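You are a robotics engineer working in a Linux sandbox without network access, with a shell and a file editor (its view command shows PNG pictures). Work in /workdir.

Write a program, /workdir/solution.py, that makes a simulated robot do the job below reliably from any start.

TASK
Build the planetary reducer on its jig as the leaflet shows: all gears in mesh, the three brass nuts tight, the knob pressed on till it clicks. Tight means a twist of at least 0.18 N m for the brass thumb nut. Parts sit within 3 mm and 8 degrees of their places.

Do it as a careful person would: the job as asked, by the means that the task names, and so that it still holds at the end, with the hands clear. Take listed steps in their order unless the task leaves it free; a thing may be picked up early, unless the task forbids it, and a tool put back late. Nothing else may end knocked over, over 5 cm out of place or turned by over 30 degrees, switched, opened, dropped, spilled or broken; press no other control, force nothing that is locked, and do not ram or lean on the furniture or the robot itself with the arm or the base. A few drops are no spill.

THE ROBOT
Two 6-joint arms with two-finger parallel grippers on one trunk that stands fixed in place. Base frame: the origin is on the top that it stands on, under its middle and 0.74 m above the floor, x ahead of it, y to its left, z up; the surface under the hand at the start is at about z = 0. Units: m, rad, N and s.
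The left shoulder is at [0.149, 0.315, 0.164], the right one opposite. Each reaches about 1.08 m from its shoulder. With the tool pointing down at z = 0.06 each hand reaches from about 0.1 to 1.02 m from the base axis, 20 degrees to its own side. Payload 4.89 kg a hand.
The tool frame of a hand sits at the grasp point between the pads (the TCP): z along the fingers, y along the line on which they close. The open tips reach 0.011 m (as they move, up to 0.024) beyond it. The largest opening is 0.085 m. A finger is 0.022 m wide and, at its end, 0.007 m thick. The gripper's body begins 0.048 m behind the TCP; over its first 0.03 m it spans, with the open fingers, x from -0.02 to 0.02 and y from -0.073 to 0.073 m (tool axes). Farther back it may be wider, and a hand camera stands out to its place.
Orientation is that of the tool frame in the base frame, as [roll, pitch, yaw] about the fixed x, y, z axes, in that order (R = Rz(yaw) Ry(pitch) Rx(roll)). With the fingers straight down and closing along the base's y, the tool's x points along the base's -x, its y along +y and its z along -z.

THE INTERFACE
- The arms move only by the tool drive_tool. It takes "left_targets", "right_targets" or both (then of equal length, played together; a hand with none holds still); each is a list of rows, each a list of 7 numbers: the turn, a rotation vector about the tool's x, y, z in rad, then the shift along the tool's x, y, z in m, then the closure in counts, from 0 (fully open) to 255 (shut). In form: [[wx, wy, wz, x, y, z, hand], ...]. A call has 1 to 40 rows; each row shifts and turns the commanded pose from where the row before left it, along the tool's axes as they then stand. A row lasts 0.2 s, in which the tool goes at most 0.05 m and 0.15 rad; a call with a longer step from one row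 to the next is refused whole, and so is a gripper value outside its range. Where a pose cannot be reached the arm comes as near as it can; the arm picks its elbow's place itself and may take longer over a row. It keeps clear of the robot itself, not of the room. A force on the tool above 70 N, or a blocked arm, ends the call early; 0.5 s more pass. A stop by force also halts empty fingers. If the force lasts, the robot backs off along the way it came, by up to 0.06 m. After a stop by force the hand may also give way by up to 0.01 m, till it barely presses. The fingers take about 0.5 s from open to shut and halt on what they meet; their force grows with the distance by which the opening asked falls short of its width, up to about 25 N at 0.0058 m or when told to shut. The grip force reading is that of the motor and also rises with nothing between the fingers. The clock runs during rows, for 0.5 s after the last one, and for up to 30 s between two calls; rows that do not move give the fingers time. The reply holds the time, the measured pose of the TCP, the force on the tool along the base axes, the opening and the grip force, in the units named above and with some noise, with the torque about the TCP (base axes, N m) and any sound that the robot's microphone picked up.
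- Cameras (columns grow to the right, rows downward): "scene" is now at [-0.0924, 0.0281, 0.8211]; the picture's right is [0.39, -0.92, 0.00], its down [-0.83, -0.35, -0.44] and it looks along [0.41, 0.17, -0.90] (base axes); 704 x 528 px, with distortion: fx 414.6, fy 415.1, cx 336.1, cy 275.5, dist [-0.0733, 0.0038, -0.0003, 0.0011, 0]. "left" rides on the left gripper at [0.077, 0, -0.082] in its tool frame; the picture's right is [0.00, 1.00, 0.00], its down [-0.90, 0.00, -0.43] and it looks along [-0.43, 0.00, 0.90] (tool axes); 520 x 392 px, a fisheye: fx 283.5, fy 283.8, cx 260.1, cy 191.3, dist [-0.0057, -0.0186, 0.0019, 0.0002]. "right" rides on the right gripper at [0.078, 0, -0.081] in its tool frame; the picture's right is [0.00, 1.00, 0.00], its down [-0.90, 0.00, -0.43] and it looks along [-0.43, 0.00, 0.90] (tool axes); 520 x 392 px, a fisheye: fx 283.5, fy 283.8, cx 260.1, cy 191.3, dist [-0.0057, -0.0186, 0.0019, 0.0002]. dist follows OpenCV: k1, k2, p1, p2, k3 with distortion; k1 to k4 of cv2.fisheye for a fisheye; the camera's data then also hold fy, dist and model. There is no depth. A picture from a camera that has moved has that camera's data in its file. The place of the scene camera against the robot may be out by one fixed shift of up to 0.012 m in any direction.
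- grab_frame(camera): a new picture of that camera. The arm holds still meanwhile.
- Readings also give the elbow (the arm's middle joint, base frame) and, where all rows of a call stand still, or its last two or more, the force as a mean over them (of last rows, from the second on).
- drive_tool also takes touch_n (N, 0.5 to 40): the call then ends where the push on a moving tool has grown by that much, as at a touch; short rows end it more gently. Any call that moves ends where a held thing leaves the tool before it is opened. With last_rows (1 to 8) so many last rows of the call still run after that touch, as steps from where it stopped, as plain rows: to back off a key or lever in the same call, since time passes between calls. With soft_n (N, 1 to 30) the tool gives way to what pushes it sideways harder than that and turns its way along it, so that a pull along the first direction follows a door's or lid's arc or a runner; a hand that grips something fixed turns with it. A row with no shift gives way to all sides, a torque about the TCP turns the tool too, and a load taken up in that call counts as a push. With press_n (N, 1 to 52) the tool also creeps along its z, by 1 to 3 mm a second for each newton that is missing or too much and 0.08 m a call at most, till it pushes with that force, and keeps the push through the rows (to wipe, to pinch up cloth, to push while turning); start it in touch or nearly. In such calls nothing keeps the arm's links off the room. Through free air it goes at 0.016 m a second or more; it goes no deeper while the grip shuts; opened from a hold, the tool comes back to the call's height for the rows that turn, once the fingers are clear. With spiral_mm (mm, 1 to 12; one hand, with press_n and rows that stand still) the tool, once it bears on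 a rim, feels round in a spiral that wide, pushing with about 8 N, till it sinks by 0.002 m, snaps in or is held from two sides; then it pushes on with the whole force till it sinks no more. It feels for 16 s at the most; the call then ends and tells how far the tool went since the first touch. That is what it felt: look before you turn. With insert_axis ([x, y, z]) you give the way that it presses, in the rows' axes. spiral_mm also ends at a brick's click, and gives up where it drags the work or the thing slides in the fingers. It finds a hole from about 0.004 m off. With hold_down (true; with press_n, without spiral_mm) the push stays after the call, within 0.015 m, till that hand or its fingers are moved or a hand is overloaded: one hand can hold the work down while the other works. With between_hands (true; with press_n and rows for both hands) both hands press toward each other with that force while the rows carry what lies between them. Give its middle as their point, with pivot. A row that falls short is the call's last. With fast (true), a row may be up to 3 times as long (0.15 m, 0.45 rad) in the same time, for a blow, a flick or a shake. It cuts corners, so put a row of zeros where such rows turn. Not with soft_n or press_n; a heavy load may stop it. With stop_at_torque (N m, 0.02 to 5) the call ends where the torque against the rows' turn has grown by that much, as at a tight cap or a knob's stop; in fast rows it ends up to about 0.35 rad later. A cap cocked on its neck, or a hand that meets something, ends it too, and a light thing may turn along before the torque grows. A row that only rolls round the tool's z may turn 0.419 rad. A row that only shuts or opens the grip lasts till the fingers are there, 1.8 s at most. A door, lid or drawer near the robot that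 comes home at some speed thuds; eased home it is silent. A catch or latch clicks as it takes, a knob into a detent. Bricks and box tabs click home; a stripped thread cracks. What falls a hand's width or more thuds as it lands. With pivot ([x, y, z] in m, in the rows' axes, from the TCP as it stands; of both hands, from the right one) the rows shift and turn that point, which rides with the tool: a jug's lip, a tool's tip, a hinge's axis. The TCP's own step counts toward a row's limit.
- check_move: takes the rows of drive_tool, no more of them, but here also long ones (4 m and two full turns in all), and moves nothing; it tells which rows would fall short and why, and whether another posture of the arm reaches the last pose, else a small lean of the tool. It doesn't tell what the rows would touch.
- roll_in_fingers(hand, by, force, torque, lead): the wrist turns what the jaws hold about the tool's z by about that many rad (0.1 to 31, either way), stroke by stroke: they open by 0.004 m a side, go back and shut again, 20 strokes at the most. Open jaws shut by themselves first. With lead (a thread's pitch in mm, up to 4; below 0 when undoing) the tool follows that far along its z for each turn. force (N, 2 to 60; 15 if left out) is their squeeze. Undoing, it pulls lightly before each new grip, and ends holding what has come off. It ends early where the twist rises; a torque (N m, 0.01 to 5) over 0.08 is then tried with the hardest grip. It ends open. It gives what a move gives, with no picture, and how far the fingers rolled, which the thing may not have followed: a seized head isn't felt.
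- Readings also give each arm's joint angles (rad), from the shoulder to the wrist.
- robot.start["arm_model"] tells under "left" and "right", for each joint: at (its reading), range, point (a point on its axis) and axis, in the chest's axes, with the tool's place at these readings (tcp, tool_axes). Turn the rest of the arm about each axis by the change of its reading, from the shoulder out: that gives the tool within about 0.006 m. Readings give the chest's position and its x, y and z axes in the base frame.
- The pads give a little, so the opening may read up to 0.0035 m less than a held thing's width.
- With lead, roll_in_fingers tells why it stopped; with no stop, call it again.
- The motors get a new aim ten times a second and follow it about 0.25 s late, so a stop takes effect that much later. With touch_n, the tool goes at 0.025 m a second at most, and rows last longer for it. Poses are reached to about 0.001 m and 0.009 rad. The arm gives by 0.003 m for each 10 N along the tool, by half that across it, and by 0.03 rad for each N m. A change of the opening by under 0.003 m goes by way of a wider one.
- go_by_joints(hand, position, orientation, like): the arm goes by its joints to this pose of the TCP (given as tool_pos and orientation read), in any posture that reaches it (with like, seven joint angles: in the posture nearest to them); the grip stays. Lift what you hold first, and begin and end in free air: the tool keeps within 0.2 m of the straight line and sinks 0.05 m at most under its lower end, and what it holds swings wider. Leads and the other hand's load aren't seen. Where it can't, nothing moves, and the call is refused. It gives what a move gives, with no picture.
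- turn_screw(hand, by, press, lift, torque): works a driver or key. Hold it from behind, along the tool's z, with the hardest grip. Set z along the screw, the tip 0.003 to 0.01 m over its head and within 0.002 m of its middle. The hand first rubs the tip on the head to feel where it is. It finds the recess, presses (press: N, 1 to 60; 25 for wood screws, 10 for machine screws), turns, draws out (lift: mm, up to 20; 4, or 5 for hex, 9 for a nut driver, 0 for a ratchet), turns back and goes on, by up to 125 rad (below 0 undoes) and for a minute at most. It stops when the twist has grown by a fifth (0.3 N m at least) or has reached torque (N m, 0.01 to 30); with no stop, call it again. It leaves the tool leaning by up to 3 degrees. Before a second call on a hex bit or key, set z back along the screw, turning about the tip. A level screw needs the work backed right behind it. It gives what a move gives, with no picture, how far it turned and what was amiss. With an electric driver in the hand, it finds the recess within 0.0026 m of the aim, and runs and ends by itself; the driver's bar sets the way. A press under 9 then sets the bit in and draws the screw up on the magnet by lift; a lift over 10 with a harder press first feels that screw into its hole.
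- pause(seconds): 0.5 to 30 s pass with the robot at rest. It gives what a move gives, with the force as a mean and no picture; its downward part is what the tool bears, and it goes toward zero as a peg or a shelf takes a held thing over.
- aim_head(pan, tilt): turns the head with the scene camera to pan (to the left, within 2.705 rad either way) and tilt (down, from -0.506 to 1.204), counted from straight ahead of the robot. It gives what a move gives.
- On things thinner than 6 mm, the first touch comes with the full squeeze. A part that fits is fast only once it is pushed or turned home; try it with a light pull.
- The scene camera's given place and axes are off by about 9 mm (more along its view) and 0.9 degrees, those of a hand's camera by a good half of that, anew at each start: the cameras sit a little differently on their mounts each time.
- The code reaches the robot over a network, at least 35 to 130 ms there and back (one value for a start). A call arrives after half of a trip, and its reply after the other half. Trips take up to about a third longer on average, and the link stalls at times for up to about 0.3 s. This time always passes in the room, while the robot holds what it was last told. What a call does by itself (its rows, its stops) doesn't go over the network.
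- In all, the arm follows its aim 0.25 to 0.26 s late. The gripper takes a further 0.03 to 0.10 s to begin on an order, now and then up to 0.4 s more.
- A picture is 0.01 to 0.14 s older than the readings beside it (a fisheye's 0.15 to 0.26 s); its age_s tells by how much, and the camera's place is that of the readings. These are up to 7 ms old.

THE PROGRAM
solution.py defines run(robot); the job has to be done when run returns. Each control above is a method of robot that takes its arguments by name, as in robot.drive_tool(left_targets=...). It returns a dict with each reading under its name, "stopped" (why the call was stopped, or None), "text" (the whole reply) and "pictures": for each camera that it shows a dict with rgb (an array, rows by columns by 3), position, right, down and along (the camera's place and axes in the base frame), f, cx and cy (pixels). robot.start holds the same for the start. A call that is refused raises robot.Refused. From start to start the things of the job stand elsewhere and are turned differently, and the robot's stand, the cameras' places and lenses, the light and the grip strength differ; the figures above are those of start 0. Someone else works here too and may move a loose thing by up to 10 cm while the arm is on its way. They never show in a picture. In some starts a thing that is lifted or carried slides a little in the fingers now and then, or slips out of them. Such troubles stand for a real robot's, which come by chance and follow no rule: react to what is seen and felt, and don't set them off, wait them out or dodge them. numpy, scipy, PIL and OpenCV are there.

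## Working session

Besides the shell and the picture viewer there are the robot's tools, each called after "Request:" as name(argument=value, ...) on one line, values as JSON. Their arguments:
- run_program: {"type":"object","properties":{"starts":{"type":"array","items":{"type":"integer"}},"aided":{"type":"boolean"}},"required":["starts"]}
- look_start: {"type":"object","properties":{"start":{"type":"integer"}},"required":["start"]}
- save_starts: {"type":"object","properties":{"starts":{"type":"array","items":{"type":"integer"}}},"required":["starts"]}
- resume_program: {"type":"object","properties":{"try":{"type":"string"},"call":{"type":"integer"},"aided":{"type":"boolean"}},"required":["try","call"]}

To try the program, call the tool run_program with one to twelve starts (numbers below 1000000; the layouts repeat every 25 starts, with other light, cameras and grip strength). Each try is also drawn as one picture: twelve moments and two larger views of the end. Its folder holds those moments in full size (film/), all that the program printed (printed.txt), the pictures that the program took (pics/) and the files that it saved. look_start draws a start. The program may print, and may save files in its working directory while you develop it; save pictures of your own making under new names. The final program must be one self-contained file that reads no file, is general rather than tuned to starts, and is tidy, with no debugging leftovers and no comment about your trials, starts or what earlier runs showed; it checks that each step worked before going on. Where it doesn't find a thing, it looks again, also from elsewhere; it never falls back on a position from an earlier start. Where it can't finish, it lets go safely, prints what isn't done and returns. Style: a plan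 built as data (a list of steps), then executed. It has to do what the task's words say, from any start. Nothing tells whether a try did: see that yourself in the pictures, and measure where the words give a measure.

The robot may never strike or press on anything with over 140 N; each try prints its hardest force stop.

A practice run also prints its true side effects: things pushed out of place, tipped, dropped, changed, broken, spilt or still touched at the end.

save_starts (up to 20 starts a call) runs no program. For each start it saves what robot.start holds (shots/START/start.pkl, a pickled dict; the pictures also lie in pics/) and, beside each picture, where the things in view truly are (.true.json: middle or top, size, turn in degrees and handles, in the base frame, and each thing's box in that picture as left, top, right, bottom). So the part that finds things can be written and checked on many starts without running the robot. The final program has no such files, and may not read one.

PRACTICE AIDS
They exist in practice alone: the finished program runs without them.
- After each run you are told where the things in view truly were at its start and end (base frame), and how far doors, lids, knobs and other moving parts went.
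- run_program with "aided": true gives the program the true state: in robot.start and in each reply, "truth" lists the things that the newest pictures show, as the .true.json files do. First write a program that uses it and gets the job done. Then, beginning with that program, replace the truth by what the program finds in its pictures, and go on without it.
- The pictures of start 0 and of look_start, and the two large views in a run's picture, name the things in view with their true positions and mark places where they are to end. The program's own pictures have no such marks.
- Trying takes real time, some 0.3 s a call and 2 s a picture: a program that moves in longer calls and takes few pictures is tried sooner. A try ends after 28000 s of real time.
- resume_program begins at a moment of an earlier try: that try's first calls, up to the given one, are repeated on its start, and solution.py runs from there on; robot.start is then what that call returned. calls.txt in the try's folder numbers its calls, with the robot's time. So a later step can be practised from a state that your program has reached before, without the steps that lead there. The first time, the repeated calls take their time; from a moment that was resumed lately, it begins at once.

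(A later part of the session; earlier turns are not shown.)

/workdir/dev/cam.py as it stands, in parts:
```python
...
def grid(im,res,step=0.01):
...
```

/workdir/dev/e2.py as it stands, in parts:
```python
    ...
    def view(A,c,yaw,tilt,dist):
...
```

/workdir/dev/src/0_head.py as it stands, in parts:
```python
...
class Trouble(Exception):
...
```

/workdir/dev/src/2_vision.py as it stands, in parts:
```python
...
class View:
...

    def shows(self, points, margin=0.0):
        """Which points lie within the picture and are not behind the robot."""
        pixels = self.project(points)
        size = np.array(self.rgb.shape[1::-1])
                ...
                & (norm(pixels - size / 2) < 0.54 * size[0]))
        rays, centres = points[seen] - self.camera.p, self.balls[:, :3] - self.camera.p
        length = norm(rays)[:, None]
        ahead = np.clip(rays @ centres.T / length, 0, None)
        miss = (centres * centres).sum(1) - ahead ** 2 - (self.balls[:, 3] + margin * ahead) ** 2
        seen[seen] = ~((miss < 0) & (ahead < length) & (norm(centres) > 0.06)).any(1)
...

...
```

```bash
cd /workdir/dev && cat > src/3a_spotting.py <<'EOF'


# ---------------------------------------------------------------- spotting parts by colour

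# Bounds on the logarithms of red / green, blue / green and green, each against the bench's.
COLOURS = {
    "bench": ((-0.11, 0.085), (-0.11, 0.09), (-1.1, 0.9)),
    "dark": ((0.06, 0.27), (-0.05, 0.25), (-4.0, -0.3)),
    "black": ((0.03, 0.3), (-0.15, 0.3), (-4.0, -0.55)),
    "grey": ((0.09, 0.3), (-0.03, 0.2), (-0.9, 0.9)),
    "reddish": ((0.17, 1.5), (-0.15, 0.25), (-2.5, 0.9)),
    "orange": ((0.5, 1.5), (-1.2, -0.05), (-2.0, 0.6)),
    "brass": ((0.15, 0.52), (-1.5, -0.3), (-2.0, 0.9)),
    "yellow": ((0.15, 0.45), (-4.0, -0.6), (-0.6, 0.9)),
    "green": ((-2.0, -0.2), (-1.5, -0.08), (-1.5, 0.6)),
}
# Colour, inner and outer radius and height of the face that a kind turns up; large kinds first.
# A sun gear passes for a nut and a toppled carrier for a knob until they are seen from close by.
FACES = {
    "jig": ("dark", 0.016, 0.066, JIG_TOP),
    "cover": ("yellow", 0.007, 0.044, 0.006),
    "housing": ("grey", 0.010, 0.044, 0.015),
    "middle carrier": ("green", 0.005, 0.0295, 0.017),
    "output carrier": ("black", 0.005, 0.0295, 0.025),
    "ring": ("dark", 0.035, 0.044, 0.017),
    "planet": ("orange", 0.005, 0.0125, 0.010),
    "bearing": ("reddish", 0.008, 0.015, 0.011),
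    "nut": ("brass", 0.004, 0.013, 0.012),
    "knob": ("black", 0.0, 0.015, 0.015),
}
CELL = 0.002
CORNER = np.array([-0.12, -0.6])
GRID = np.stack(np.meshgrid(np.arange(-0.12, 0.9, CELL), np.arange(-0.6, 1.1, CELL), [0.0],
                            indexing="ij"), -1)[:, :, 0]


def against_bench(view):
    """The picture's colours as COLOURS counts them; the commonest greenish one is the bench's."""
    red, green, blue = np.log(cv2.GaussianBlur(view.rgb, (0, 0), 0.8) + 4).transpose(2, 0, 1)
    colours = np.dstack([red - green, blue - green, green])
    some = colours[::2, ::2].reshape(-1, 3)
    some = some[(some[:, 0] + some[:, 1] < -0.18) & (np.abs(some[:, :2] + 0.17).max(1) < 0.27) & (some[:, 2] > 3.6)]
    if len(some) < 100:
        raise Trouble("the picture shows no bench")
    counts, reds, blues = np.histogram2d(some[:, 0], some[:, 1], bins=36)
    i, j = np.unravel_index(cv2.GaussianBlur(counts, (0, 0), 1).argmax(), counts.shape)
    return colours - np.median(some[norm(some[:, :2] - [reds[i], blues[j]]) < 0.06], axis=0)


def has_colour(colours, name):
    low, high = np.array(COLOURS[name]).T
    return ((colours > low) & (colours < high)).all(-1)


class Plan:
    """A picture laid flat on the bench's grid."""

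    def __init__(self, view, screens=np.zeros((0, 4))):
        self.eye = view.camera.p
        reach = 1.35 * self.eye[2]
        first, last = (np.maximum((self.eye[:2] + side - CORNER) / CELL, 0).astype(int) for side in (-reach, reach))
        self.window = np.s_[first[0]:last[0], first[1]:last[1]]
        self.points = GRID[self.window]
        self.colours = view.sample(against_bench(view), view.project(self.points))
        coarse = view.shows(self.points[1::3, 1::3], 0.03, screens)
        self.seen = cv2.resize(coarse.astype(np.uint8), self.points.shape[1::-1]) > 0
        self.seen &= norm(self.points[..., :2] - self.eye[:2]) < reach
        self.bare = self.seen & has_colour(self.colours, "bench")

    def enlargement(self, height):
        return self.eye[2] / (self.eye[2] - height)

    def radii(self, centre, height):
        """Each cell's distance from an upright line, where the sight to it passes this height."""
        return norm((self.points - self.eye)[..., :2] / self.enlargement(height) - (centre - self.eye)[:2])

    def share(self, mask, inner, outer):
        """The mask's share of what is seen in a ring round each cell, and how much is seen."""
        steps = np.arange(-int(outer / CELL), int(outer / CELL) + 1) * CELL
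        radii = np.hypot(steps, steps[:, None])
        ring = ((radii >= inner) & (radii <= outer)).astype(np.float32)
        hit, seen = (cv2.filter2D(m.astype(np.float32), -1, ring / ring.sum(), borderType=cv2.BORDER_CONSTANT)
                     for m in (mask & self.seen, self.seen))
        return hit / np.maximum(seen, 0.05), seen

    def spot(self, kind):
        """Yields the place and merit of each thing that looks like this kind."""
        colour, inner, outer, height = FACES[kind]
        scale = self.enlargement(height)
        face, seen = self.share(has_colour(self.colours, colour), inner * scale, outer * scale - 0.001)
        rim = outer * scale * (1.2 if kind == "jig" else 1)
        around, seen_around = self.share(self.bare, rim + 0.002, rim + 0.010)
        merit = face * np.sqrt(np.maximum(around, 0)) * np.sqrt(np.maximum(seen, 0))
        merit[(face < 0.66) | (around < 0.42) | (seen < 0.75) | (seen_around < 0.45)] = 0
        if kind == "ring":
            merit *= self.share(self.bare, 0, inner * scale - 0.008)[0] > 0.45
        while merit.max() > 0.5:
            cell = np.unravel_index(merit.argmax(), merit.shape)
            place = (self.eye + (self.points[cell] - self.eye) / scale) * [1, 1, 0]
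            yield place, float(merit[cell])
            merit[self.radii(place, height) < 1.6 * outer] = 0
            self.seen &= self.radii(place, height) > rim / scale + 0.002
EOF
python3 - <<'EOF'
s=open('src/2_vision.py').read()
s=s.replace('''    def shows(self, points, margin=0.0):
        """Which points lie within the picture and are not behind the robot."""
''','''    def shows(self, points, margin=0.0, screens=np.zeros((0, 4))):
        """Which points lie within the picture and are behind neither the robot nor these balls."""
        balls = np.vstack([self.balls, screens])
''').replace("self.balls[:, :3] - self.camera.p","balls[:, :3] - self.camera.p").replace("(self.balls[:, 3] + margin","(balls[:, 3] + margin")
open('src/2_vision.py','w').write(s)
EOF
cat > /tmp/t.py <<'EOF'
import sys; sys.path.insert(0,'/workdir/dev')
from lib import *
t=time.time()
for k in range(12):
    vs=loadviews(f'/workdir/runs/008_start{k}/views.pkl'); found=[]
    for i,v in enumerate(vs):
        p=Plan(v)
        for kind in FACES:
            for place,m in p.spot(kind):
                for f in found:
                    if f[0]==kind and norm(f[1]-place)<0.025: f[2].append(m); break
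                else: found.append([kind,place,[m]])
    want=dict(jig=1,cover=1,housing=1,ring=2,planet=6,bearing=1,nut=4,knob=1); 
    s=''
    for kind in FACES:
        fs=[f for f in found if f[0]==kind]
        if len(fs)!=want.get(kind,1): s+=f'\n    {kind}: '+' '.join('(%.2f,%.2f n%d %.2f)'%(*f[1][:2],len(f[2]),max(f[2])) for f in fs)
    print(k,'min merit %.2f'%min(max(f[2]) for f in found),'once:',[f[0] for f in found if len(f[2])==1],s)
print((time.time()-t)/144)
EOF
python3 /tmp/t.py
```

```text
0 min merit 0.50 once: ['housing', 'housing', 'bearing', 'nut', 'knob', 'knob', 'knob', 'housing', 'housing', 'housing', 'knob', 'housing', 'housing', 'housing', 'bearing', 'bearing', 'housing', 'housing', 'housing', 'housing', 'housing', 'housing', 'planet', 'bearing', 'nut', 'housing', 'housing', 'output carrier', 'planet', 'knob', 'knob', 'knob', 'knob', 'knob', 'knob', 'knob', 'bearing', 'knob', 'knob', 'knob', 'output carrier', 'bearing', 'bearing', 'knob', 'knob', 'knob', 'knob', 'output carrier', 'output carrier', 'ring', 'nut', 'knob', 'knob', 'knob', 'knob', 'jig', 'jig', 'output carrier', 'output carrier', 'bearing', 'knob', 'knob', 'knob', 'nut', 'nut', 'knob'] 
    jig: (0.30,0.19 n6 0.89) (0.30,0.16 n2 0.85) (-0.08,-0.12 n1 0.51) (-0.07,-0.28 n1 0.51)
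    housing: (0.43,0.38 n7 0.88) (0.55,0.38 n2 0.57) (0.67,0.39 n1 0.53) (0.74,0.72 n1 0.50) (0.42,0.81 n1 0.55) (0.74,0.63 n2 0.55) (0.33,0.81 n1 0.55) (0.49,0.81 n1 0.52) (0.23,0.80 n1 0.55) (0.53,0.80 n1 0.55) (0.74,0.47 n1 0.54) (0.62,0.80 n1 0.56) (0.20,0.80 n1 0.55) (0.65,-0.50 n1 0.65) (0.53,-0.49 n1 0.60) (0.74,-0.44 n1 0.56) (0.73,-0.19 n1 0.55) (0.65,-0.00 n1 0.63) (0.74,-0.24 n1 0.57)
    output carrier: (0.30,0.30 n7 0.91) (0.42,0.49 n2 0.64) (0.04,-0.04 n2 0.79) (-0.06,-0.23 n1 0.62) (0.30,0.26 n2 0.73) (-0.06,0.15 n1 0.62) (0.13,0.37 n1 0.61) (0.05,0.03 n1 0.60) (0.48,0.55 n2 0.53) (0.12,-0.36 n1 0.65) (0.06,0.17 n1 0.60)
    ring: (0.45,0.56 n4 0.89) (0.19,0.56 n4 0.80) (0.45,0.54 n2 0.84) (0.21,0.54 n1 0.75)
    planet: (0.40,0.25 n6 0.93) (0.40,0.05 n6 0.94) (0.32,-0.10 n5 0.95) (0.19,0.32 n7 0.88) (0.39,0.02 n1 0.70) (0.40,0.22 n1 0.69) (0.11,0.07 n3 0.87) (0.15,0.20 n4 0.91)
    bearing: (0.61,0.40 n1 0.63) (0.19,0.39 n6 0.98) (0.51,-0.00 n3 0.64) (0.66,0.39 n1 0.56) (0.73,0.69 n1 0.52) (0.59,-0.48 n1 0.61) (-0.07,-0.08 n1 0.51) (0.13,0.14 n1 0.65) (0.53,0.38 n1 0.52) (-0.06,0.09 n1 0.59)
    nut: (0.43,0.12 n7 1.00) (0.28,0.09 n7 0.96) (0.38,0.16 n1 0.68) (0.24,-0.06 n6 0.98) (0.41,-0.37 n2 0.60) (0.47,-0.18 n2 0.57) (0.23,-0.37 n2 0.56) (0.25,0.34 n5 0.56) (0.30,0.41 n3 0.57) (0.29,0.05 n1 0.84) (0.26,0.41 n1 0.53) (0.56,-0.15 n1 0.60) (0.36,-0.36 n1 0.51)
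    knob: (0.50,0.57 n1 0.58) (0.40,0.54 n3 0.72) (0.57,-0.12 n1 0.68) (0.47,0.52 n1 0.66) (0.55,0.73 n2 0.68) (0.24,0.55 n3 0.63) (0.43,0.51 n3 0.66) (0.30,0.33 n1 0.56) (0.01,-0.06 n2 0.74) (0.13,-0.44 n2 0.66) (0.13,-0.40 n2 0.73) (0.15,0.04 n1 0.83) (0.50,0.04 n1 0.70) (-0.06,-0.28 n1 0.62) (0.11,0.06 n1 0.61) (-0.06,-0.19 n1 0.59) (0.09,0.08 n1 0.58) (0.36,0.22 n1 0.53) (-0.06,-0.10 n2 0.62) (0.14,0.13 n3 0.97) (0.15,0.24 n1 0.66) (0.49,0.26 n1 0.61) (-0.06,0.27 n1 0.59) (0.49,0.45 n1 0.68) (0.12,0.36 n1 0.67) (0.16,0.44 n1 0.65) (0.13,0.38 n2 0.60) (-0.06,0.18 n1 0.52) (0.12,0.50 n1 0.70) (0.42,0.58 n1 0.68) (0.14,0.42 n1 0.68) (0.26,0.53 n1 0.57) (0.08,-0.34 n1 0.64) (0.06,0.01 n1 0.58) (-0.05,-0.37 n1 0.56) (0.58,-0.07 n1 0.66)
1 min merit 0.50 once: ['bearing', 'bearing', 'knob', 'housing', 'housing', 'housing', 'bearing', 'housing', 'housing', 'housing', 'housing', 'housing', 'bearing', 'housing', 'housing', 'housing', 'bearing', 'knob', 'jig', 'housing', 'housing', 'output carrier', 'output carrier', 'output carrier', 'bearing', 'nut', 'bearing', 'knob', 'knob', 'knob', 'output carrier', 'output carrier', 'output carrier', 'planet', 'knob', 'knob', 'knob', 'knob', 'knob', 'output carrier', 'output carrier', 'planet', 'bearing', 'bearing', 'bearing', 'nut', 'knob', 'knob', 'knob', 'knob', 'knob', 'knob'] 
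    jig: (0.30,0.19 n7 0.84) (0.28,0.17 n1 0.71)
    housing: (0.41,0.31 n7 0.88) (0.54,0.37 n2 0.58) (0.30,0.80 n1 0.55) (0.44,0.80 n1 0.55) (0.74,0.63 n2 0.55) (0.51,0.80 n1 0.52) (0.23,0.80 n1 0.55) (0.54,0.80 n1 0.55) (0.74,0.47 n1 0.54) (0.62,0.80 n1 0.55) (0.19,0.80 n1 0.55) (0.65,-0.50 n1 0.67) (0.75,-0.43 n1 0.57) (0.54,-0.50 n1 0.56) (0.75,-0.22 n2 0.59) (0.66,-0.01 n1 0.64) (0.75,-0.01 n1 0.54)
    output carrier: (0.42,0.51 n2 0.64) (0.20,0.25 n6 0.91) (0.02,0.12 n1 0.64) (-0.08,-0.22 n2 0.60) (-0.08,-0.17 n1 0.55) (-0.08,-0.12 n1 0.54) (-0.08,0.11 n2 0.61) (-0.08,0.16 n2 0.56) (0.26,0.58 n1 0.51) (-0.06,0.21 n1 0.51) (0.48,0.56 n1 0.50) (-0.06,-0.14 n1 0.62) (-0.06,-0.29 n1 0.58)
    planet: (0.29,0.02 n6 0.93) (0.27,0.09 n5 0.90) (0.32,0.10 n5 0.90) (0.19,0.01 n5 0.89) (0.09,-0.13 n2 0.83) (0.12,0.07 n3 0.84) (0.29,0.08 n2 0.90) (0.11,-0.13 n1 0.76) (0.34,0.09 n1 0.75)
    bearing: (0.39,0.16 n7 0.96) (0.32,0.10 n1 0.59) (0.60,0.39 n2 0.52) (0.51,0.05 n1 0.50) (0.52,-0.01 n4 0.66) (0.51,0.31 n1 0.51) (0.13,0.79 n1 0.60) (0.60,-0.48 n1 0.63) (0.61,-0.03 n1 0.51) (-0.10,0.21 n1 0.58) (0.52,0.37 n2 0.60) (-0.07,-0.34 n1 0.61) (-0.07,-0.19 n1 0.59) (0.40,0.32 n1 0.52)
    nut: (0.46,0.20 n7 0.95) (0.33,0.28 n9 0.96) (0.28,-0.09 n3 0.98) (0.49,-0.18 n3 0.79) (0.55,-0.12 n2 0.80) (0.23,-0.38 n2 0.58) (0.42,-0.38 n2 0.57) (0.19,0.41 n6 0.94) (0.48,-0.11 n1 0.57) (0.31,-0.09 n1 0.94)
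    knob: (0.27,0.60 n1 0.76) (0.26,0.53 n3 0.83) (0.39,0.55 n3 0.71) (0.46,0.55 n3 0.65) (0.20,0.27 n3 0.75) (0.11,-0.14 n1 0.63) (0.18,0.09 n4 1.00) (0.03,-0.03 n2 0.80) (0.35,0.23 n3 0.71) (0.08,0.06 n2 0.71) (0.35,0.11 n3 0.67) (0.10,0.26 n1 0.55) (0.44,0.49 n1 0.76) (0.19,0.54 n2 0.68) (0.24,0.51 n1 0.55) (0.03,0.03 n1 0.74) (0.41,0.57 n1 0.73) (0.12,0.36 n1 0.68) (0.13,0.39 n1 0.66) (0.29,0.51 n1 0.60) (-0.06,0.08 n2 0.73) (0.13,-0.44 n1 0.85) (0.14,-0.42 n1 0.72) (0.06,-0.02 n1 0.68) (-0.06,-0.10 n1 0.64) (0.12,-0.37 n1 0.59) (0.13,-0.39 n1 0.54)
2 min merit 0.50 once: ['bearing', 'bearing', 'jig', 'housing', 'housing', 'bearing', 'housing', 'bearing', 'bearing', 'bearing', 'housing', 'knob', 'housing', 'bearing', 'nut', 'knob', 'knob', 'knob', 'output carrier', 'output carrier', 'output carrier', 'knob', 'housing', 'housing', 'bearing', 'bearing', 'knob', 'jig', 'nut', 'knob', 'output carrier', 'output carrier', 'knob', 'knob', 'bearing', 'knob'] 
    jig: (0.34,0.08 n1 0.51) (0.30,0.06 n5 0.89) (0.28,0.10 n1 0.60)
    housing: (0.43,0.15 n7 0.86) (0.75,0.59 n3 0.55) (0.75,0.48 n2 0.55) (0.55,0.28 n3 0.58) (0.67,-0.09 n3 0.74) (0.75,-0.48 n1 0.55) (0.65,-0.57 n1 0.53) (0.67,0.29 n1 0.52) (0.09,0.71 n2 0.55) (0.68,0.71 n1 0.54) (0.75,-0.43 n1 0.58) (0.74,-0.21 n2 0.58) (0.74,0.41 n1 0.52) (0.32,0.13 n1 0.50)
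    output carrier: (0.16,0.30 n4 0.92) (-0.07,-0.23 n2 0.62) (-0.07,-0.17 n2 0.62) (-0.07,0.08 n2 0.67) (0.47,0.41 n1 0.63) (-0.07,0.13 n1 0.59) (0.21,0.39 n1 0.58) (-0.08,0.20 n2 0.59) (-0.07,-0.10 n1 0.59) (-0.07,-0.30 n1 0.54)
    bearing: (0.39,-0.10 n1 0.80) (0.74,0.42 n1 0.60) (0.74,0.54 n2 0.55) (0.52,0.22 n2 0.66) (0.58,0.32 n2 0.65) (0.52,-0.57 n1 0.64) (0.54,-0.10 n2 0.64) (0.62,0.29 n1 0.66) (0.71,0.70 n1 0.58) (0.75,0.66 n2 0.53) (0.05,0.70 n1 0.50) (0.31,-0.09 n4 0.98) (0.53,0.03 n1 0.62) (0.25,0.14 n1 0.65) (0.52,0.30 n1 0.63) (0.59,-0.14 n1 0.54)
    nut: (0.55,-0.30 n5 0.73) (0.47,-0.28 n3 0.73) (0.39,-0.09 n5 0.99) (0.29,0.17 n6 0.98) (0.27,-0.28 n3 0.97) (0.26,-0.03 n5 0.99) (0.52,-0.20 n1 0.59) (0.30,0.32 n1 0.51)
    knob: (0.48,0.40 n4 0.74) (0.18,0.47 n3 0.77) (0.26,0.44 n7 0.87) (0.20,0.39 n5 0.80) (0.43,0.46 n4 0.81) (0.13,0.39 n3 0.73) (0.12,0.47 n1 0.54) (0.01,-0.05 n1 0.83) (0.07,-0.06 n2 0.95) (0.03,-0.03 n2 0.83) (-0.03,0.10 n1 0.70) (-0.07,-0.12 n1 0.64) (-0.07,-0.07 n2 0.61) (0.44,0.43 n1 0.71) (-0.07,0.18 n2 0.72) (0.35,0.14 n2 0.60) (0.24,0.42 n2 0.76) (0.24,0.46 n2 0.66) (-0.07,0.13 n1 0.59) (0.03,0.04 n1 0.84) (0.11,-0.38 n1 0.58) (-0.07,-0.21 n1 0.57) (0.50,0.49 n1 0.64)
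3 min merit 0.50 once: ['housing', 'knob', 'housing', 'housing', 'knob', 'housing', 'output carrier', 'bearing', 'knob', 'knob', 'housing', 'output carrier', 'output carrier', 'bearing', 'bearing', 'bearing', 'knob', 'knob', 'knob', 'output carrier', 'bearing', 'bearing', 'knob', 'knob', 'output carrier', 'bearing', 'output carrier', 'output carrier', 'bearing', 'knob', 'housing', 'nut', 'knob'] 
    housing: (0.41,0.47 n6 0.85) (0.53,0.96 n1 0.56) (0.65,-0.33 n1 0.66) (0.66,0.15 n2 0.64) (0.53,-0.33 n3 0.67) (0.52,-0.41 n1 0.55) (0.42,0.51 n1 0.65) (0.26,-0.43 n2 0.64) (0.34,-0.42 n1 0.58) (0.74,-0.21 n2 0.58) (0.74,-0.01 n2 0.59) (0.54,0.50 n1 0.54)
    output carrier: (0.30,0.69 n4 0.92) (0.27,0.37 n1 0.71) (0.27,0.25 n1 0.67) (-0.06,-0.23 n2 0.61) (0.33,0.25 n1 0.60) (-0.06,-0.09 n2 0.55) (-0.07,0.08 n1 0.66) (-0.06,0.22 n2 0.61) (-0.06,0.16 n3 0.62) (-0.06,0.14 n1 0.60) (-0.06,-0.15 n1 0.62) (-0.06,-0.29 n1 0.60)
    bearing: (0.53,0.13 n4 0.65) (0.59,-0.31 n2 0.50) (0.53,0.53 n3 0.63) (0.25,0.33 n1 0.63) (0.16,0.21 n5 0.97) (0.67,-0.32 n1 0.65) (0.52,0.23 n1 0.64) (0.69,0.13 n1 0.55) (0.63,0.12 n2 0.51) (0.52,0.44 n1 0.60) (-0.07,-0.07 n1 0.52) (0.52,0.38 n1 0.54) (-0.07,-0.34 n1 0.57)
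    nut: (0.25,0.43 n7 0.95) (0.31,0.40 n4 0.78) (0.37,0.14 n6 0.99) (0.44,0.35 n6 0.98) (0.54,-0.07 n3 0.69) (0.48,-0.01 n2 0.68) (0.56,0.02 n1 0.58)
    knob: (0.17,0.61 n3 0.78) (0.41,0.67 n5 0.88) (0.21,0.52 n5 0.82) (0.11,0.54 n1 0.63) (0.49,0.62 n5 0.86) (0.14,0.41 n5 0.65) (0.12,0.37 n4 0.61) (0.13,0.46 n2 0.62) (0.70,0.70 n1 0.56) (0.22,0.54 n1 0.69) (0.10,0.48 n1 0.51) (0.27,0.22 n6 1.00) (0.05,-0.02 n2 0.72) (-0.06,-0.13 n1 0.61) (-0.06,-0.19 n2 0.66) (-0.03,0.10 n1 0.53) (-0.06,-0.16 n1 0.51) (-0.07,0.26 n1 0.72) (0.43,0.63 n1 0.82) (0.03,0.04 n2 0.82) (-0.07,0.09 n2 0.73) (0.12,-0.37 n2 0.66) (0.09,-0.35 n1 0.57) (0.35,0.26 n1 0.62)
4 min merit 0.50 once: ['housing', 'housing', 'housing', 'bearing', 'nut', 'nut', 'knob', 'housing', 'knob', 'knob', 'housing', 'housing', 'bearing', 'housing', 'knob', 'knob', 'knob', 'knob', 'housing', 'housing', 'bearing', 'knob', 'jig', 'housing', 'housing', 'output carrier', 'bearing', 'knob', 'knob', 'knob', 'knob', 'knob', 'knob', 'housing', 'output carrier', 'planet', 'bearing', 'housing', 'output carrier', 'output carrier', 'output carrier', 'bearing', 'bearing', 'nut', 'knob', 'knob', 'knob', 'knob', 'housing', 'knob', 'knob'] 
    jig: (0.31,0.18 n8 0.86) (-0.08,-0.19 n1 0.50)
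    housing: (0.41,0.34 n7 0.89) (0.63,0.79 n1 0.55) (0.31,0.80 n2 0.56) (0.55,0.35 n2 0.53) (0.66,0.36 n1 0.51) (0.54,-0.46 n2 0.67) (0.74,-0.32 n1 0.65) (0.47,0.80 n1 0.55) (0.75,0.62 n2 0.55) (0.56,0.80 n1 0.55) (0.21,0.80 n2 0.55) (0.75,0.47 n1 0.54) (0.60,0.80 n1 0.54) (0.73,-0.19 n1 0.55) (0.63,-0.48 n1 0.52) (0.65,-0.01 n1 0.64) (0.74,-0.25 n1 0.56) (-0.08,0.08 n1 0.50) (-0.08,-0.26 n1 0.54) (0.64,0.42 n1 0.61)
    output carrier: (0.45,0.45 n2 0.67) (0.28,0.27 n6 0.88) (0.05,-0.03 n1 0.60) (-0.06,0.14 n2 0.61) (0.05,0.04 n1 0.59) (0.11,-0.36 n1 0.57) (-0.05,-0.33 n1 0.56) (-0.06,-0.16 n1 0.50)
    planet: (0.43,0.19 n7 0.91) (0.44,0.06 n7 0.94) (0.34,-0.04 n6 0.96) (0.23,-0.06 n6 0.93) (0.18,-0.03 n4 0.91) (0.11,-0.02 n4 0.86) (0.17,-0.00 n1 0.85)
    bearing: (0.60,0.37 n2 0.66) (0.52,0.30 n2 0.52) (0.60,-0.45 n1 0.53) (0.53,-0.02 n4 0.62) (0.74,0.68 n1 0.55) (0.52,0.04 n1 0.59) (0.21,0.17 n5 0.99) (-0.06,-0.28 n1 0.51) (0.53,0.38 n2 0.55) (0.26,0.27 n1 0.55) (-0.07,0.09 n1 0.65) (-0.06,-0.21 n1 0.53)
    nut: (0.31,0.40 n5 0.61) (0.42,-0.18 n1 0.57) (0.43,-0.37 n2 0.56) (0.32,0.34 n6 0.59) (0.29,-0.36 n1 0.51) (0.17,0.26 n7 0.96) (0.26,0.40 n5 0.59) (0.26,0.35 n7 0.60) (0.24,-0.20 n4 0.97) (0.16,0.03 n5 0.93) (0.13,0.14 n4 0.92) (0.23,-0.37 n1 0.59)
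    knob: (0.29,0.27 n3 0.79) (0.37,-0.14 n4 1.00) (0.49,0.51 n2 0.77) (0.49,0.48 n1 0.56) (0.13,0.38 n6 0.73) (0.13,0.45 n6 0.67) (0.14,0.40 n4 0.62) (0.14,0.42 n1 0.59) (0.45,0.46 n4 0.76) (0.11,0.36 n1 0.58) (0.42,0.54 n1 0.71) (0.49,0.54 n1 0.70) (0.32,0.60 n1 0.60) (0.10,0.48 n1 0.59) (0.13,-0.38 n3 0.69) (0.13,-0.45 n1 0.60) (0.39,0.27 n1 0.67) (-0.05,-0.09 n3 0.63) (0.36,0.23 n1 0.54) (-0.05,0.29 n1 0.57) (-0.05,0.15 n1 0.51) (-0.05,0.20 n1 0.51) (-0.06,0.18 n1 0.58) (0.25,0.52 n2 0.60) (0.03,-0.04 n2 0.77) (0.07,-0.34 n1 0.69) (0.25,0.11 n1 0.59) (0.00,0.18 n1 0.56) (-0.06,-0.12 n1 0.53) (0.29,0.54 n1 0.67) (0.34,0.36 n1 0.65)
5 min merit 0.50 once: ['housing', 'bearing', 'knob', 'knob', 'knob', 'knob', 'housing', 'nut', 'knob', 'knob', 'knob', 'output carrier', 'knob', 'knob', 'output carrier', 'bearing', 'bearing', 'knob', 'bearing', 'nut', 'knob', 'knob', 'knob', 'knob', 'jig', 'housing', 'housing', 'housing', 'output carrier', 'bearing', 'nut', 'nut', 'knob', 'knob', 'knob', 'housing', 'output carrier', 'knob', 'knob', 'knob', 'knob', 'knob', 'output carrier', 'nut', 'nut', 'output carrier', 'output carrier', 'output carrier', 'output carrier', 'output carrier', 'output carrier', 'bearing', 'bearing', 'nut', 'knob', 'knob', 'knob', 'knob', 'housing', 'bearing', 'knob'] 
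    jig: (0.30,0.39 n8 0.90) (-0.08,-0.19 n1 0.51)
    housing: (0.42,0.45 n8 0.88) (0.54,0.49 n1 0.51) (0.64,0.18 n3 0.66) (0.34,-0.38 n2 0.63) (0.53,-0.28 n4 0.65) (0.52,-0.36 n1 0.53) (0.26,-0.38 n2 0.64) (0.65,-0.29 n1 0.59) (0.74,-0.24 n1 0.57) (0.74,0.01 n1 0.54) (0.74,-0.04 n1 0.57) (0.60,-0.27 n1 0.54)
    output carrier: (0.19,0.54 n6 0.93) (0.26,0.43 n1 0.57) (0.07,0.70 n1 0.56) (-0.06,-0.09 n1 0.62) (-0.06,0.23 n1 0.58) (-0.06,0.14 n2 0.58) (-0.06,0.20 n1 0.56) (0.33,0.30 n1 0.68) (0.27,0.30 n1 0.66) (-0.06,-0.24 n1 0.61) (-0.06,-0.29 n1 0.59) (-0.06,-0.16 n1 0.57) (0.11,-0.36 n1 0.51)
    bearing: (0.17,0.48 n6 0.97) (0.52,0.55 n5 0.71) (0.52,0.28 n1 0.50) (0.52,0.17 n4 0.67) (0.52,0.49 n2 0.55) (0.38,0.47 n1 0.63) (0.61,0.61 n1 0.59) (0.58,-0.24 n1 0.52) (0.59,-0.27 n1 0.65) (-0.07,-0.34 n1 0.63) (-0.07,0.09 n1 0.51) (0.59,0.17 n1 0.51)
    nut: (0.48,0.26 n6 0.97) (0.41,0.28 n8 1.00) (0.47,0.15 n6 0.99) (0.23,-0.02 n3 0.78) (0.23,0.02 n1 0.67) (0.09,0.30 n2 0.81) (0.24,-0.27 n1 0.59) (0.40,0.25 n1 0.81) (0.21,0.05 n1 0.57) (0.26,0.54 n1 0.52) (0.31,0.54 n1 0.51) (0.15,-0.02 n1 0.59)
    knob: (0.34,0.28 n9 0.99) (0.23,0.56 n1 0.61) (0.11,0.48 n1 0.57) (0.13,0.46 n1 0.51) (0.35,0.32 n1 0.50) (0.58,-0.10 n1 0.58) (0.61,-0.10 n1 0.51) (0.40,0.70 n4 0.79) (0.09,0.65 n2 0.67) (0.03,0.65 n1 0.59) (0.35,0.44 n5 0.74) (0.30,0.44 n1 0.72) (0.12,0.65 n1 0.57) (0.13,0.38 n5 0.67) (0.14,0.42 n1 0.57) (0.53,0.02 n2 0.68) (0.48,-0.11 n1 0.68) (0.48,-0.13 n1 0.63) (0.49,-0.08 n1 0.61) (0.13,-0.42 n1 0.59) (-0.05,-0.28 n1 0.69) (0.48,0.11 n1 0.64) (0.06,-0.02 n2 0.64) (0.48,0.06 n1 0.62) (0.48,0.26 n1 0.65) (-0.06,-0.08 n2 0.63) (-0.06,0.20 n2 0.62) (0.48,0.30 n2 0.60) (0.18,0.45 n1 0.58) (-0.05,0.09 n2 0.58) (-0.05,0.17 n1 0.51) (0.53,0.62 n1 0.68) (0.49,0.50 n2 0.65) (0.49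,0.46 n1 0.62) (0.03,0.04 n2 0.80) (-0.06,-0.20 n1 0.74) (0.00,0.18 n1 0.68) (0.03,0.17 n1 0.66) (-0.06,-0.11 n1 0.60) (0.59,-0.05 n1 0.69) (0.63,-0.05 n2 0.65)
6 min merit 0.51 once: ['housing', 'housing', 'bearing', 'nut', 'nut', 'housing', 'bearing', 'knob', 'bearing', 'knob', 'output carrier', 'bearing', 'bearing', 'knob', 'knob', 'knob', 'knob', 'knob', 'knob', 'knob', 'knob', 'knob', 'jig', 'jig', 'housing', 'output carrier', 'bearing', 'knob', 'knob', 'knob', 'housing', 'output carrier', 'bearing', 'knob', 'knob', 'knob', 'knob', 'knob', 'output carrier', 'knob', 'knob', 'knob', 'knob', 'output carrier', 'output carrier', 'knob', 'knob', 'knob', 'output carrier', 'output carrier', 'output carrier', 'output carrier', 'knob', 'knob', 'knob', 'knob', 'output carrier', 'knob', 'knob', 'knob'] 
    jig: (0.30,0.29 n8 0.90) (0.31,0.24 n1 0.73) (-0.08,-0.19 n1 0.53)
    housing: (0.38,0.45 n8 0.89) (0.47,0.90 n1 0.54) (0.37,0.90 n1 0.54) (0.54,0.45 n2 0.56) (0.64,-0.39 n1 0.63) (0.53,-0.40 n2 0.62) (0.65,0.08 n3 0.65) (0.74,0.62 n2 0.55) (0.76,-0.24 n2 0.57) (0.76,-0.05 n1 0.55) (0.76,-0.02 n1 0.56)
    output carrier: (0.34,0.67 n5 0.91) (0.26,0.33 n1 0.54) (-0.05,-0.09 n1 0.56) (-0.05,0.24 n1 0.51) (-0.05,0.15 n2 0.56) (0.14,0.37 n1 0.55) (0.05,0.04 n1 0.70) (0.46,0.55 n1 0.62) (0.12,-0.36 n1 0.65) (-0.05,-0.33 n1 0.57) (-0.05,-0.23 n1 0.55) (-0.05,-0.16 n1 0.53) (0.44,0.53 n1 0.62)
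    bearing: (0.30,0.18 n6 1.00) (0.51,0.40 n1 0.51) (0.58,-0.38 n1 0.59) (0.52,0.07 n3 0.67) (0.52,0.48 n1 0.61) (0.39,0.48 n1 0.57) (0.35,0.45 n1 0.53) (0.53,0.23 n1 0.54) (0.62,0.07 n1 0.51) (-0.06,-0.08 n2 0.60)
    nut: (0.44,0.29 n7 0.97) (0.42,0.05 n6 0.66) (0.41,0.02 n1 0.64) (0.46,0.03 n1 0.61) (0.30,0.51 n2 0.57) (0.49,-0.03 n2 0.60) (0.42,-0.29 n2 0.58) (0.20,0.29 n7 0.97) (0.25,0.46 n4 0.54) (0.30,-0.03 n5 0.99) (0.16,0.14 n4 0.93) (0.32,0.44 n2 0.57)
    knob: (0.34,0.10 n6 1.00) (0.73,-0.27 n1 0.51) (0.13,0.56 n4 0.75) (0.45,0.54 n3 0.79) (0.14,0.41 n8 0.75) (0.12,0.37 n3 0.70) (0.10,0.36 n1 0.51) (0.06,0.53 n1 0.57) (0.14,-0.42 n2 0.89) (0.13,-0.45 n1 0.81) (0.35,0.08 n1 0.73) (0.13,0.03 n1 0.72) (0.13,-0.39 n1 0.70) (0.18,-0.12 n1 0.62) (0.16,-0.01 n1 0.57) (0.63,-0.08 n1 0.52) (0.65,-0.05 n1 0.52) (0.06,-0.02 n5 0.71) (0.18,0.08 n1 0.64) (-0.05,-0.29 n2 0.62) (0.18,0.11 n1 0.54) (0.14,0.21 n1 0.53) (-0.05,0.20 n2 0.63) (0.26,0.21 n1 0.63) (0.18,0.28 n1 0.63) (0.18,0.32 n1 0.58) (-0.05,0.17 n1 0.56) (-0.05,0.14 n2 0.57) (0.16,0.38 n1 0.52) (0.17,0.47 n1 0.74) (0.13,0.63 n1 0.72) (0.18,0.52 n1 0.65) (0.16,0.59 n1 0.61) (0.44,0.59 n1 0.77) (0.13,0.45 n1 0.69) (0.12,0.47 n1 0.57) (0.08,-0.34 n1 0.78) (-0.06,0.11 n1 0.61) (-0.05,-0.12 n1 0.60) (-0.02,0.08 n1 0.59) (0.48,0.55 n1 0.65) (0.41,0.57 n1 0.60) (0.68,-0.22 n1 0.53)
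7 min merit 0.50 once: ['housing', 'housing', 'output carrier', 'bearing', 'nut', 'nut', 'nut', 'knob', 'jig', 'housing', 'housing', 'housing', 'housing', 'housing', 'bearing', 'housing', 'housing', 'knob', 'housing', 'output carrier', 'bearing', 'knob', 'knob', 'knob', 'knob', 'knob', 'knob', 'knob', 'housing', 'output carrier', 'output carrier', 'knob', 'knob', 'knob', 'knob', 'knob', 'knob', 'knob', 'output carrier', 'output carrier', 'bearing', 'knob', 'knob', 'knob', 'knob', 'knob', 'knob', 'knob', 'housing', 'housing', 'output carrier', 'knob', 'knob', 'knob', 'knob', 'jig', 'output carrier', 'bearing', 'bearing', 'nut', 'nut', 'knob', 'output carrier', 'output carrier', 'bearing', 'bearing', 'bearing', 'nut', 'knob', 'knob', 'bearing'] 
    jig: (0.34,0.08 n1 0.58) (0.30,0.05 n3 0.89) (0.30,0.08 n2 0.90) (0.27,0.09 n1 0.67)
    housing: (0.42,0.25 n7 0.90) (0.55,0.24 n2 0.56) (0.38,0.70 n1 0.54) (0.74,0.52 n1 0.54) (0.64,-0.57 n1 0.64) (0.54,-0.57 n1 0.64) (0.74,-0.48 n1 0.55) (0.66,-0.12 n3 0.66) (0.74,-0.36 n1 0.50) (0.67,0.24 n1 0.61) (0.07,0.70 n2 0.55) (0.74,0.47 n1 0.54) (0.74,0.63 n1 0.53) (0.73,-0.45 n1 0.54) (0.73,-0.25 n1 0.55) (0.27,0.13 n1 0.58) (0.73,0.42 n1 0.55)
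    output carrier: (0.34,0.04 n1 0.74) (0.35,0.12 n2 0.75) (0.51,0.01 n1 0.53) (0.11,0.03 n4 0.92) (-0.06,-0.24 n2 0.61) (0.05,-0.03 n1 0.60) (0.51,0.21 n1 0.52) (0.49,0.39 n1 0.66) (0.27,0.43 n1 0.59) (-0.06,0.14 n1 0.60) (-0.06,0.22 n1 0.54) (-0.06,-0.15 n1 0.62) (-0.06,-0.30 n1 0.59)
    bearing: (0.60,0.27 n1 0.51) (0.53,-0.13 n2 0.63) (0.54,0.26 n2 0.71) (0.45,0.28 n1 0.55) (0.40,0.29 n3 0.62) (0.56,-0.14 n1 0.58) (0.60,-0.15 n2 0.51) (0.19,0.14 n5 1.00) (-0.07,-0.08 n1 0.52) (0.39,0.25 n1 0.64) (-0.07,0.18 n1 0.61) (-0.07,-0.35 n1 0.60) (-0.07,0.09 n1 0.57) (-0.07,-0.20 n1 0.50) (0.66,-0.20 n1 0.56)
    nut: (0.43,0.09 n7 0.98) (0.47,-0.18 n1 0.68) (0.41,-0.13 n1 0.66) (0.39,-0.21 n1 0.61) (0.30,0.17 n7 1.00) (0.18,0.03 n5 0.97) (0.29,-0.02 n4 0.99) (0.26,0.23 n4 0.61) (0.30,0.25 n3 0.55) (0.30,0.31 n1 0.53) (0.25,0.25 n1 0.50) (0.23,-0.47 n1 0.59)
    knob: (0.36,0.07 n1 0.60) (0.50,0.39 n4 0.84) (0.11,0.36 n4 0.69) (0.14,0.42 n2 0.52) (0.13,0.39 n2 0.59) (0.50,0.47 n4 0.86) (0.57,0.44 n1 0.82) (0.27,0.46 n2 0.81) (0.55,0.46 n2 0.69) (0.19,-0.07 n4 0.99) (0.01,-0.06 n1 0.72) (0.48,-0.11 n1 0.72) (0.48,-0.08 n1 0.69) (0.09,-0.35 n2 0.69) (0.50,-0.03 n1 0.69) (0.49,-0.06 n1 0.62) (0.13,-0.44 n1 0.57) (0.12,-0.38 n2 0.66) (0.13,-0.41 n1 0.53) (0.48,0.09 n1 0.71) (0.48,0.12 n1 0.70) (-0.06,-0.28 n1 0.63) (0.49,0.17 n1 0.60) (-0.06,-0.19 n1 0.60) (0.48,0.15 n1 0.58) (-0.05,-0.13 n1 0.51) (0.49,0.45 n1 0.83) (0.48,0.31 n1 0.72) (0.48,0.29 n1 0.72) (0.49,0.35 n1 0.66) (-0.05,0.17 n1 0.53) (-0.05,0.10 n1 0.51) (-0.05,0.14 n1 0.51) (0.52,0.63 n1 0.80) (0.51,0.59 n1 0.65) (0.48,0.52 n1 0.64) (-0.06,0.20 n1 0.51) (0.03,0.04 n2 0.79) (0.48,0.41 n1 0.73) (-0.06,-0.10 n2 0.61) (0.23,0.38 n2 0.58) (0.01,0.17 n1 0.72) (0.07,-0.34 n2 0.70) (0.05,-0.03 n1 0.63)
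8 min merit 0.51 once: ['housing', 'bearing', 'nut', 'knob', 'knob', 'knob', 'housing', 'housing', 'bearing', 'output carrier', 'housing', 'bearing', 'knob', 'housing', 'housing', 'bearing', 'bearing', 'knob', 'knob', 'knob', 'knob', 'knob', 'housing', 'bearing', 'bearing', 'knob', 'knob', 'knob', 'knob', 'output carrier', 'bearing', 'bearing', 'bearing', 'nut', 'nut', 'knob', 'output carrier', 'output carrier', 'bearing', 'bearing', 'knob', 'knob', 'knob', 'nut', 'nut'] 
    housing: (0.53,0.92 n1 0.54) (0.41,0.38 n6 0.88) (0.64,-0.38 n1 0.65) (0.53,-0.38 n2 0.63) (0.35,-0.48 n2 0.60) (0.52,-0.48 n1 0.54) (0.66,0.08 n3 0.63) (0.27,-0.47 n2 0.59) (0.74,0.63 n2 0.55) (0.54,0.46 n2 0.56) (0.74,-0.20 n1 0.54) (0.74,-0.23 n1 0.58) (0.74,-0.01 n1 0.55) (0.74,-0.04 n1 0.58)
    output carrier: (0.14,0.29 n4 0.88) (0.26,0.34 n1 0.62) (-0.06,-0.23 n2 0.63) (-0.06,-0.17 n2 0.62) (-0.06,0.21 n2 0.66) (-0.07,0.15 n2 0.64) (-0.07,0.09 n1 0.58) (-0.07,-0.28 n1 0.63) (-0.07,-0.06 n1 0.59)
    bearing: (0.39,0.41 n1 0.53) (0.41,0.52 n7 1.00) (0.53,0.07 n3 0.66) (0.59,-0.36 n2 0.54) (0.60,0.07 n3 0.51) (0.52,0.41 n2 0.55) (0.58,0.51 n2 0.51) (0.74,0.68 n1 0.56) (0.51,-0.44 n1 0.51) (0.52,0.24 n1 0.66) (0.56,0.07 n1 0.52) (0.52,0.43 n1 0.72) (-0.07,-0.07 n1 0.53) (0.52,0.47 n1 0.68) (-0.08,0.18 n1 0.61) (0.52,0.38 n1 0.59) (-0.08,-0.10 n1 0.57) (-0.08,-0.33 n1 0.56)
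    nut: (0.14,0.51 n5 0.86) (0.21,0.41 n8 0.97) (0.26,0.51 n1 0.53) (0.25,0.01 n7 0.99) (0.41,-0.07 n2 0.60) (0.31,0.51 n2 0.54) (0.42,0.01 n2 0.64) (0.14,0.04 n4 0.92) (0.26,0.45 n1 0.55) (0.31,0.45 n1 0.54) (0.24,-0.28 n1 0.58) (0.43,-0.28 n1 0.57)
    knob: (0.47,0.71 n1 0.71) (0.06,0.50 n1 0.64) (0.43,0.65 n5 0.76) (0.11,0.48 n3 0.62) (0.43,0.67 n1 0.52) (0.30,-0.01 n6 0.99) (0.36,0.34 n4 0.63) (0.21,0.74 n2 0.71) (0.13,0.44 n4 0.55) (0.14,0.42 n2 0.53) (0.18,0.67 n2 0.64) (0.09,-0.35 n2 0.62) (0.13,-0.40 n1 0.57) (0.05,-0.02 n3 0.66) (-0.02,0.10 n1 0.65) (-0.06,-0.27 n1 0.63) (-0.06,-0.12 n1 0.61) (-0.06,-0.08 n1 0.55) (0.13,0.21 n1 0.54) (-0.06,0.26 n1 0.60) (-0.06,0.17 n1 0.57) (0.52,0.63 n2 0.81) (0.47,0.62 n1 0.71) (0.13,0.62 n1 0.59) (0.03,0.04 n2 0.84) (0.12,0.37 n1 0.52) (-0.06,-0.19 n1 0.67) (-0.06,0.09 n1 0.63) (0.13,0.28 n1 0.56)
9 min merit 0.51 once: ['housing', 'housing', 'bearing', 'housing', 'housing', 'knob', 'bearing', 'housing', 'housing', 'bearing', 'bearing', 'cover', 'housing', 'bearing', 'output carrier', 'knob', 'output carrier', 'output carrier', 'bearing', 'knob', 'knob', 'knob', 'output carrier', 'output carrier', 'nut', 'knob', 'knob', 'knob', 'output carrier', 'output carrier', 'bearing', 'nut', 'knob', 'knob', 'knob', 'output carrier', 'output carrier', 'knob'] 
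    cover: (0.55,-0.13 n3 0.76) (0.57,-0.14 n1 0.63)
    housing: (0.43,0.38 n7 0.89) (0.24,0.81 n2 0.55) (0.54,0.39 n2 0.54) (0.65,0.41 n2 0.56) (0.53,-0.49 n2 0.63) (0.65,-0.49 n2 0.65) (0.75,-0.51 n1 0.55) (0.66,0.03 n2 0.63) (0.74,-0.28 n1 0.52) (0.47,0.80 n1 0.55) (0.29,0.80 n1 0.55) (0.73,0.63 n2 0.54) (0.54,0.79 n2 0.54) (0.19,0.80 n1 0.56) (0.62,0.80 n1 0.55) (0.75,-0.42 n1 0.58) (0.75,-0.22 n2 0.57) (0.75,-0.02 n2 0.55)
    output carrier: (-0.07,-0.23 n2 0.62) (-0.07,-0.18 n1 0.58) (-0.07,-0.13 n2 0.62) (0.23,0.45 n2 0.70) (-0.07,0.19 n1 0.58) (-0.07,0.12 n2 0.61) (0.24,0.36 n3 0.57) (-0.07,0.16 n1 0.61) (-0.07,0.08 n1 0.57) (-0.07,0.22 n1 0.55) (-0.06,-0.30 n1 0.59) (-0.07,-0.07 n1 0.59) (0.49,0.52 n1 0.64) (0.44,0.54 n1 0.59)
    bearing: (0.26,0.03 n7 0.99) (0.60,0.42 n2 0.58) (0.52,0.34 n2 0.52) (0.52,0.01 n5 0.65) (0.60,0.01 n1 0.52) (0.56,0.42 n1 0.57) (0.13,0.79 n1 0.60) (0.22,0.27 n1 0.53) (0.60,-0.48 n1 0.65) (0.52,0.41 n1 0.57) (-0.08,-0.11 n1 0.61)
    nut: (0.42,0.16 n7 0.98) (0.28,0.09 n2 0.93) (0.60,-0.14 n2 0.68) (0.52,-0.16 n2 0.59) (0.42,-0.38 n2 0.66) (0.26,0.06 n5 0.97) (0.54,-0.09 n3 0.73) (0.12,0.06 n3 0.92) (0.11,0.18 n4 0.89) (0.33,0.34 n3 0.55) (0.29,0.33 n4 0.53) (0.33,0.41 n1 0.51) (0.25,-0.38 n1 0.51)
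    knob: (0.28,0.52 n4 0.89) (0.35,0.24 n2 0.66) (0.23,0.28 n6 0.99) (0.24,0.36 n4 0.69) (0.13,0.46 n3 0.60) (0.24,0.38 n2 0.54) (0.14,0.42 n1 0.51) (0.22,0.45 n3 0.81) (0.01,-0.05 n3 0.82) (0.03,-0.03 n2 0.80) (0.24,0.24 n4 0.71) (-0.08,-0.09 n3 0.60) (-0.03,0.10 n1 0.57) (0.44,0.56 n1 0.86) (0.47,0.52 n2 0.74) (0.50,0.60 n1 0.72) (0.47,0.60 n1 0.68) (0.12,0.37 n3 0.63) (0.03,0.03 n1 0.83) (-0.03,-0.09 n1 0.73) (0.25,0.45 n1 0.53) (-0.07,-0.21 n1 0.66) (-0.06,-0.34 n1 0.66) (0.11,-0.37 n2 0.65) (-0.06,0.09 n1 0.62) (0.26,0.50 n1 0.58)
10 min merit 0.50 once: ['housing', 'housing', 'bearing', 'housing', 'housing', 'bearing', 'nut', 'bearing', 'knob', 'knob', 'knob', 'knob', 'bearing', 'bearing', 'bearing', 'housing', 'output carrier', 'knob', 'knob', 'output carrier', 'knob', 'output carrier', 'bearing', 'nut', 'nut', 'knob', 'knob', 'output carrier', 'output carrier', 'knob', 'knob', 'knob', 'knob', 'nut'] 
    housing: (0.41,0.46 n8 0.88) (0.32,0.90 n1 0.58) (0.53,0.90 n1 0.55) (0.54,0.45 n2 0.56) (0.64,-0.39 n1 0.67) (0.33,-0.48 n2 0.66) (0.53,-0.39 n2 0.65) (0.52,-0.48 n1 0.55) (0.65,0.09 n3 0.65) (0.76,0.61 n2 0.55) (0.27,-0.47 n1 0.57) (0.75,-0.22 n2 0.58) (0.75,-0.03 n2 0.57)
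    output carrier: (-0.07,-0.23 n2 0.64) (-0.07,-0.12 n2 0.63) (-0.07,-0.17 n1 0.58) (-0.07,0.08 n2 0.60) (-0.07,0.22 n2 0.63) (-0.07,0.16 n3 0.61) (0.18,0.64 n1 0.55) (0.47,0.57 n1 0.63) (-0.07,-0.29 n1 0.60) (-0.07,-0.07 n1 0.60)
    bearing: (0.31,0.14 n8 0.99) (0.51,0.39 n1 0.52) (0.59,0.47 n2 0.52) (0.52,0.08 n3 0.66) (0.59,-0.37 n1 0.53) (0.53,0.47 n1 0.63) (0.40,0.48 n1 0.58) (0.43,0.51 n1 0.56) (0.26,0.33 n1 0.53) (-0.08,0.18 n1 0.53)
    nut: (0.44,0.27 n7 0.96) (0.26,0.38 n8 0.97) (0.39,0.03 n6 0.98) (0.21,0.46 n1 0.51) (0.28,0.50 n2 0.57) (0.19,-0.16 n3 0.75) (0.28,-0.16 n4 0.71) (0.19,0.16 n5 0.97) (0.23,-0.08 n4 0.79) (0.19,-0.13 n1 0.56) (0.26,0.45 n1 0.52) (0.25,-0.10 n1 0.50)
    knob: (0.39,0.34 n7 1.00) (0.47,0.56 n6 0.77) (0.17,0.50 n6 0.72) (0.23,0.69 n1 0.65) (0.14,0.42 n4 0.60) (0.12,0.37 n4 0.61) (0.14,0.40 n1 0.56) (0.11,0.36 n1 0.53) (0.13,0.45 n2 0.57) (0.17,0.63 n1 0.56) (0.04,-0.03 n2 0.72) (-0.07,-0.07 n2 0.64) (-0.03,0.10 n1 0.55) (-0.07,0.26 n1 0.59) (0.24,0.34 n1 0.58) (0.03,0.04 n1 0.88) (0.17,0.53 n1 0.73) (-0.07,-0.34 n1 0.72) (-0.07,-0.20 n1 0.69) (-0.06,-0.10 n1 0.61) (-0.06,0.09 n1 0.61) (0.11,-0.37 n2 0.60)
11 min merit 0.50 once: ['nut', 'knob', 'knob', 'knob', 'housing', 'bearing', 'bearing', 'bearing', 'nut', 'knob', 'knob', 'housing', 'knob', 'output carrier', 'bearing', 'knob', 'knob', 'knob', 'knob', 'output carrier', 'output carrier', 'bearing', 'bearing', 'knob', 'knob', 'knob', 'bearing', 'nut', 'knob', 'knob', 'knob', 'knob', 'knob', 'output carrier', 'bearing', 'bearing', 'knob', 'knob', 'output carrier', 'nut'] 
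    jig: (0.29,0.30 n4 0.90) (0.30,0.26 n5 0.91)
    housing: (0.38,0.45 n8 0.90) (0.53,0.45 n2 0.59) (0.53,-0.38 n2 0.69) (0.74,0.64 n2 0.55) (0.55,0.44 n1 0.57) (0.75,-0.22 n2 0.58) (0.33,-0.47 n1 0.51) (0.66,0.08 n2 0.64) (0.75,-0.01 n2 0.58)
    output carrier: (0.22,0.38 n7 0.91) (-0.07,-0.23 n2 0.63) (-0.07,-0.10 n1 0.60) (-0.06,-0.17 n2 0.63) (-0.07,0.21 n1 0.61) (-0.07,0.15 n3 0.61) (-0.07,0.08 n1 0.53) (-0.06,-0.29 n1 0.57) (0.51,0.53 n1 0.56)
    planet: (0.45,0.35 n7 0.95) (0.42,0.22 n3 0.90) (0.32,0.14 n6 0.94) (0.38,-0.12 n4 0.93) (0.12,-0.01 n4 0.87) (0.25,0.15 n5 0.95) (0.43,0.19 n4 0.91)
    bearing: (0.40,0.30 n8 1.00) (0.52,0.07 n3 0.64) (0.59,0.48 n2 0.51) (0.40,0.48 n1 0.63) (0.36,0.45 n1 0.61) (0.37,0.48 n1 0.54) (0.56,0.06 n1 0.54) (0.52,0.44 n1 0.60) (0.60,0.06 n1 0.50) (-0.07,0.18 n1 0.58) (-0.07,-0.35 n1 0.67) (-0.07,-0.20 n1 0.51)
    nut: (0.55,0.01 n4 0.99) (0.33,-0.04 n4 0.70) (0.42,-0.03 n5 0.69) (0.42,-0.28 n2 0.57) (0.29,-0.28 n1 0.52) (0.20,0.27 n7 0.98) (0.14,0.30 n5 0.92) (0.31,0.51 n1 0.55) (0.07,0.08 n4 0.87) (0.31,0.45 n1 0.55) (0.24,-0.28 n1 0.57)
    knob: (0.40,0.37 n6 0.99) (0.12,0.52 n2 0.65) (0.11,0.48 n4 0.59) (0.23,0.65 n1 0.67) (0.11,0.36 n4 0.65) (0.23,0.62 n1 0.63) (0.14,0.44 n3 0.61) (0.14,0.41 n2 0.56) (0.23,0.67 n1 0.52) (0.50,0.54 n3 0.82) (0.19,0.57 n3 0.78) (0.13,0.39 n1 0.58) (0.25,0.32 n2 0.56) (0.27,0.35 n1 0.51) (0.01,-0.05 n1 0.67) (0.04,-0.03 n3 0.73) (0.01,0.15 n1 0.63) (-0.06,-0.27 n1 0.61) (0.05,0.12 n1 0.60) (0.11,0.06 n1 0.58) (-0.07,-0.06 n2 0.62) (-0.07,0.26 n1 0.54) (0.53,0.62 n2 0.73) (-0.07,0.20 n1 0.61) (0.50,0.58 n1 0.57) (0.42,0.35 n1 0.98) (0.03,0.04 n2 0.79) (0.16,0.52 n1 0.67) (0.17,0.55 n1 0.61) (-0.06,0.09 n2 0.73) (0.06,-0.00 n1 0.56) (0.16,0.59 n1 0.56) (0.13,-0.38 n2 0.64) (-0.06,-0.11 n1 0.63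) (0.10,-0.36 n1 0.53)
1.1500901248719957
```

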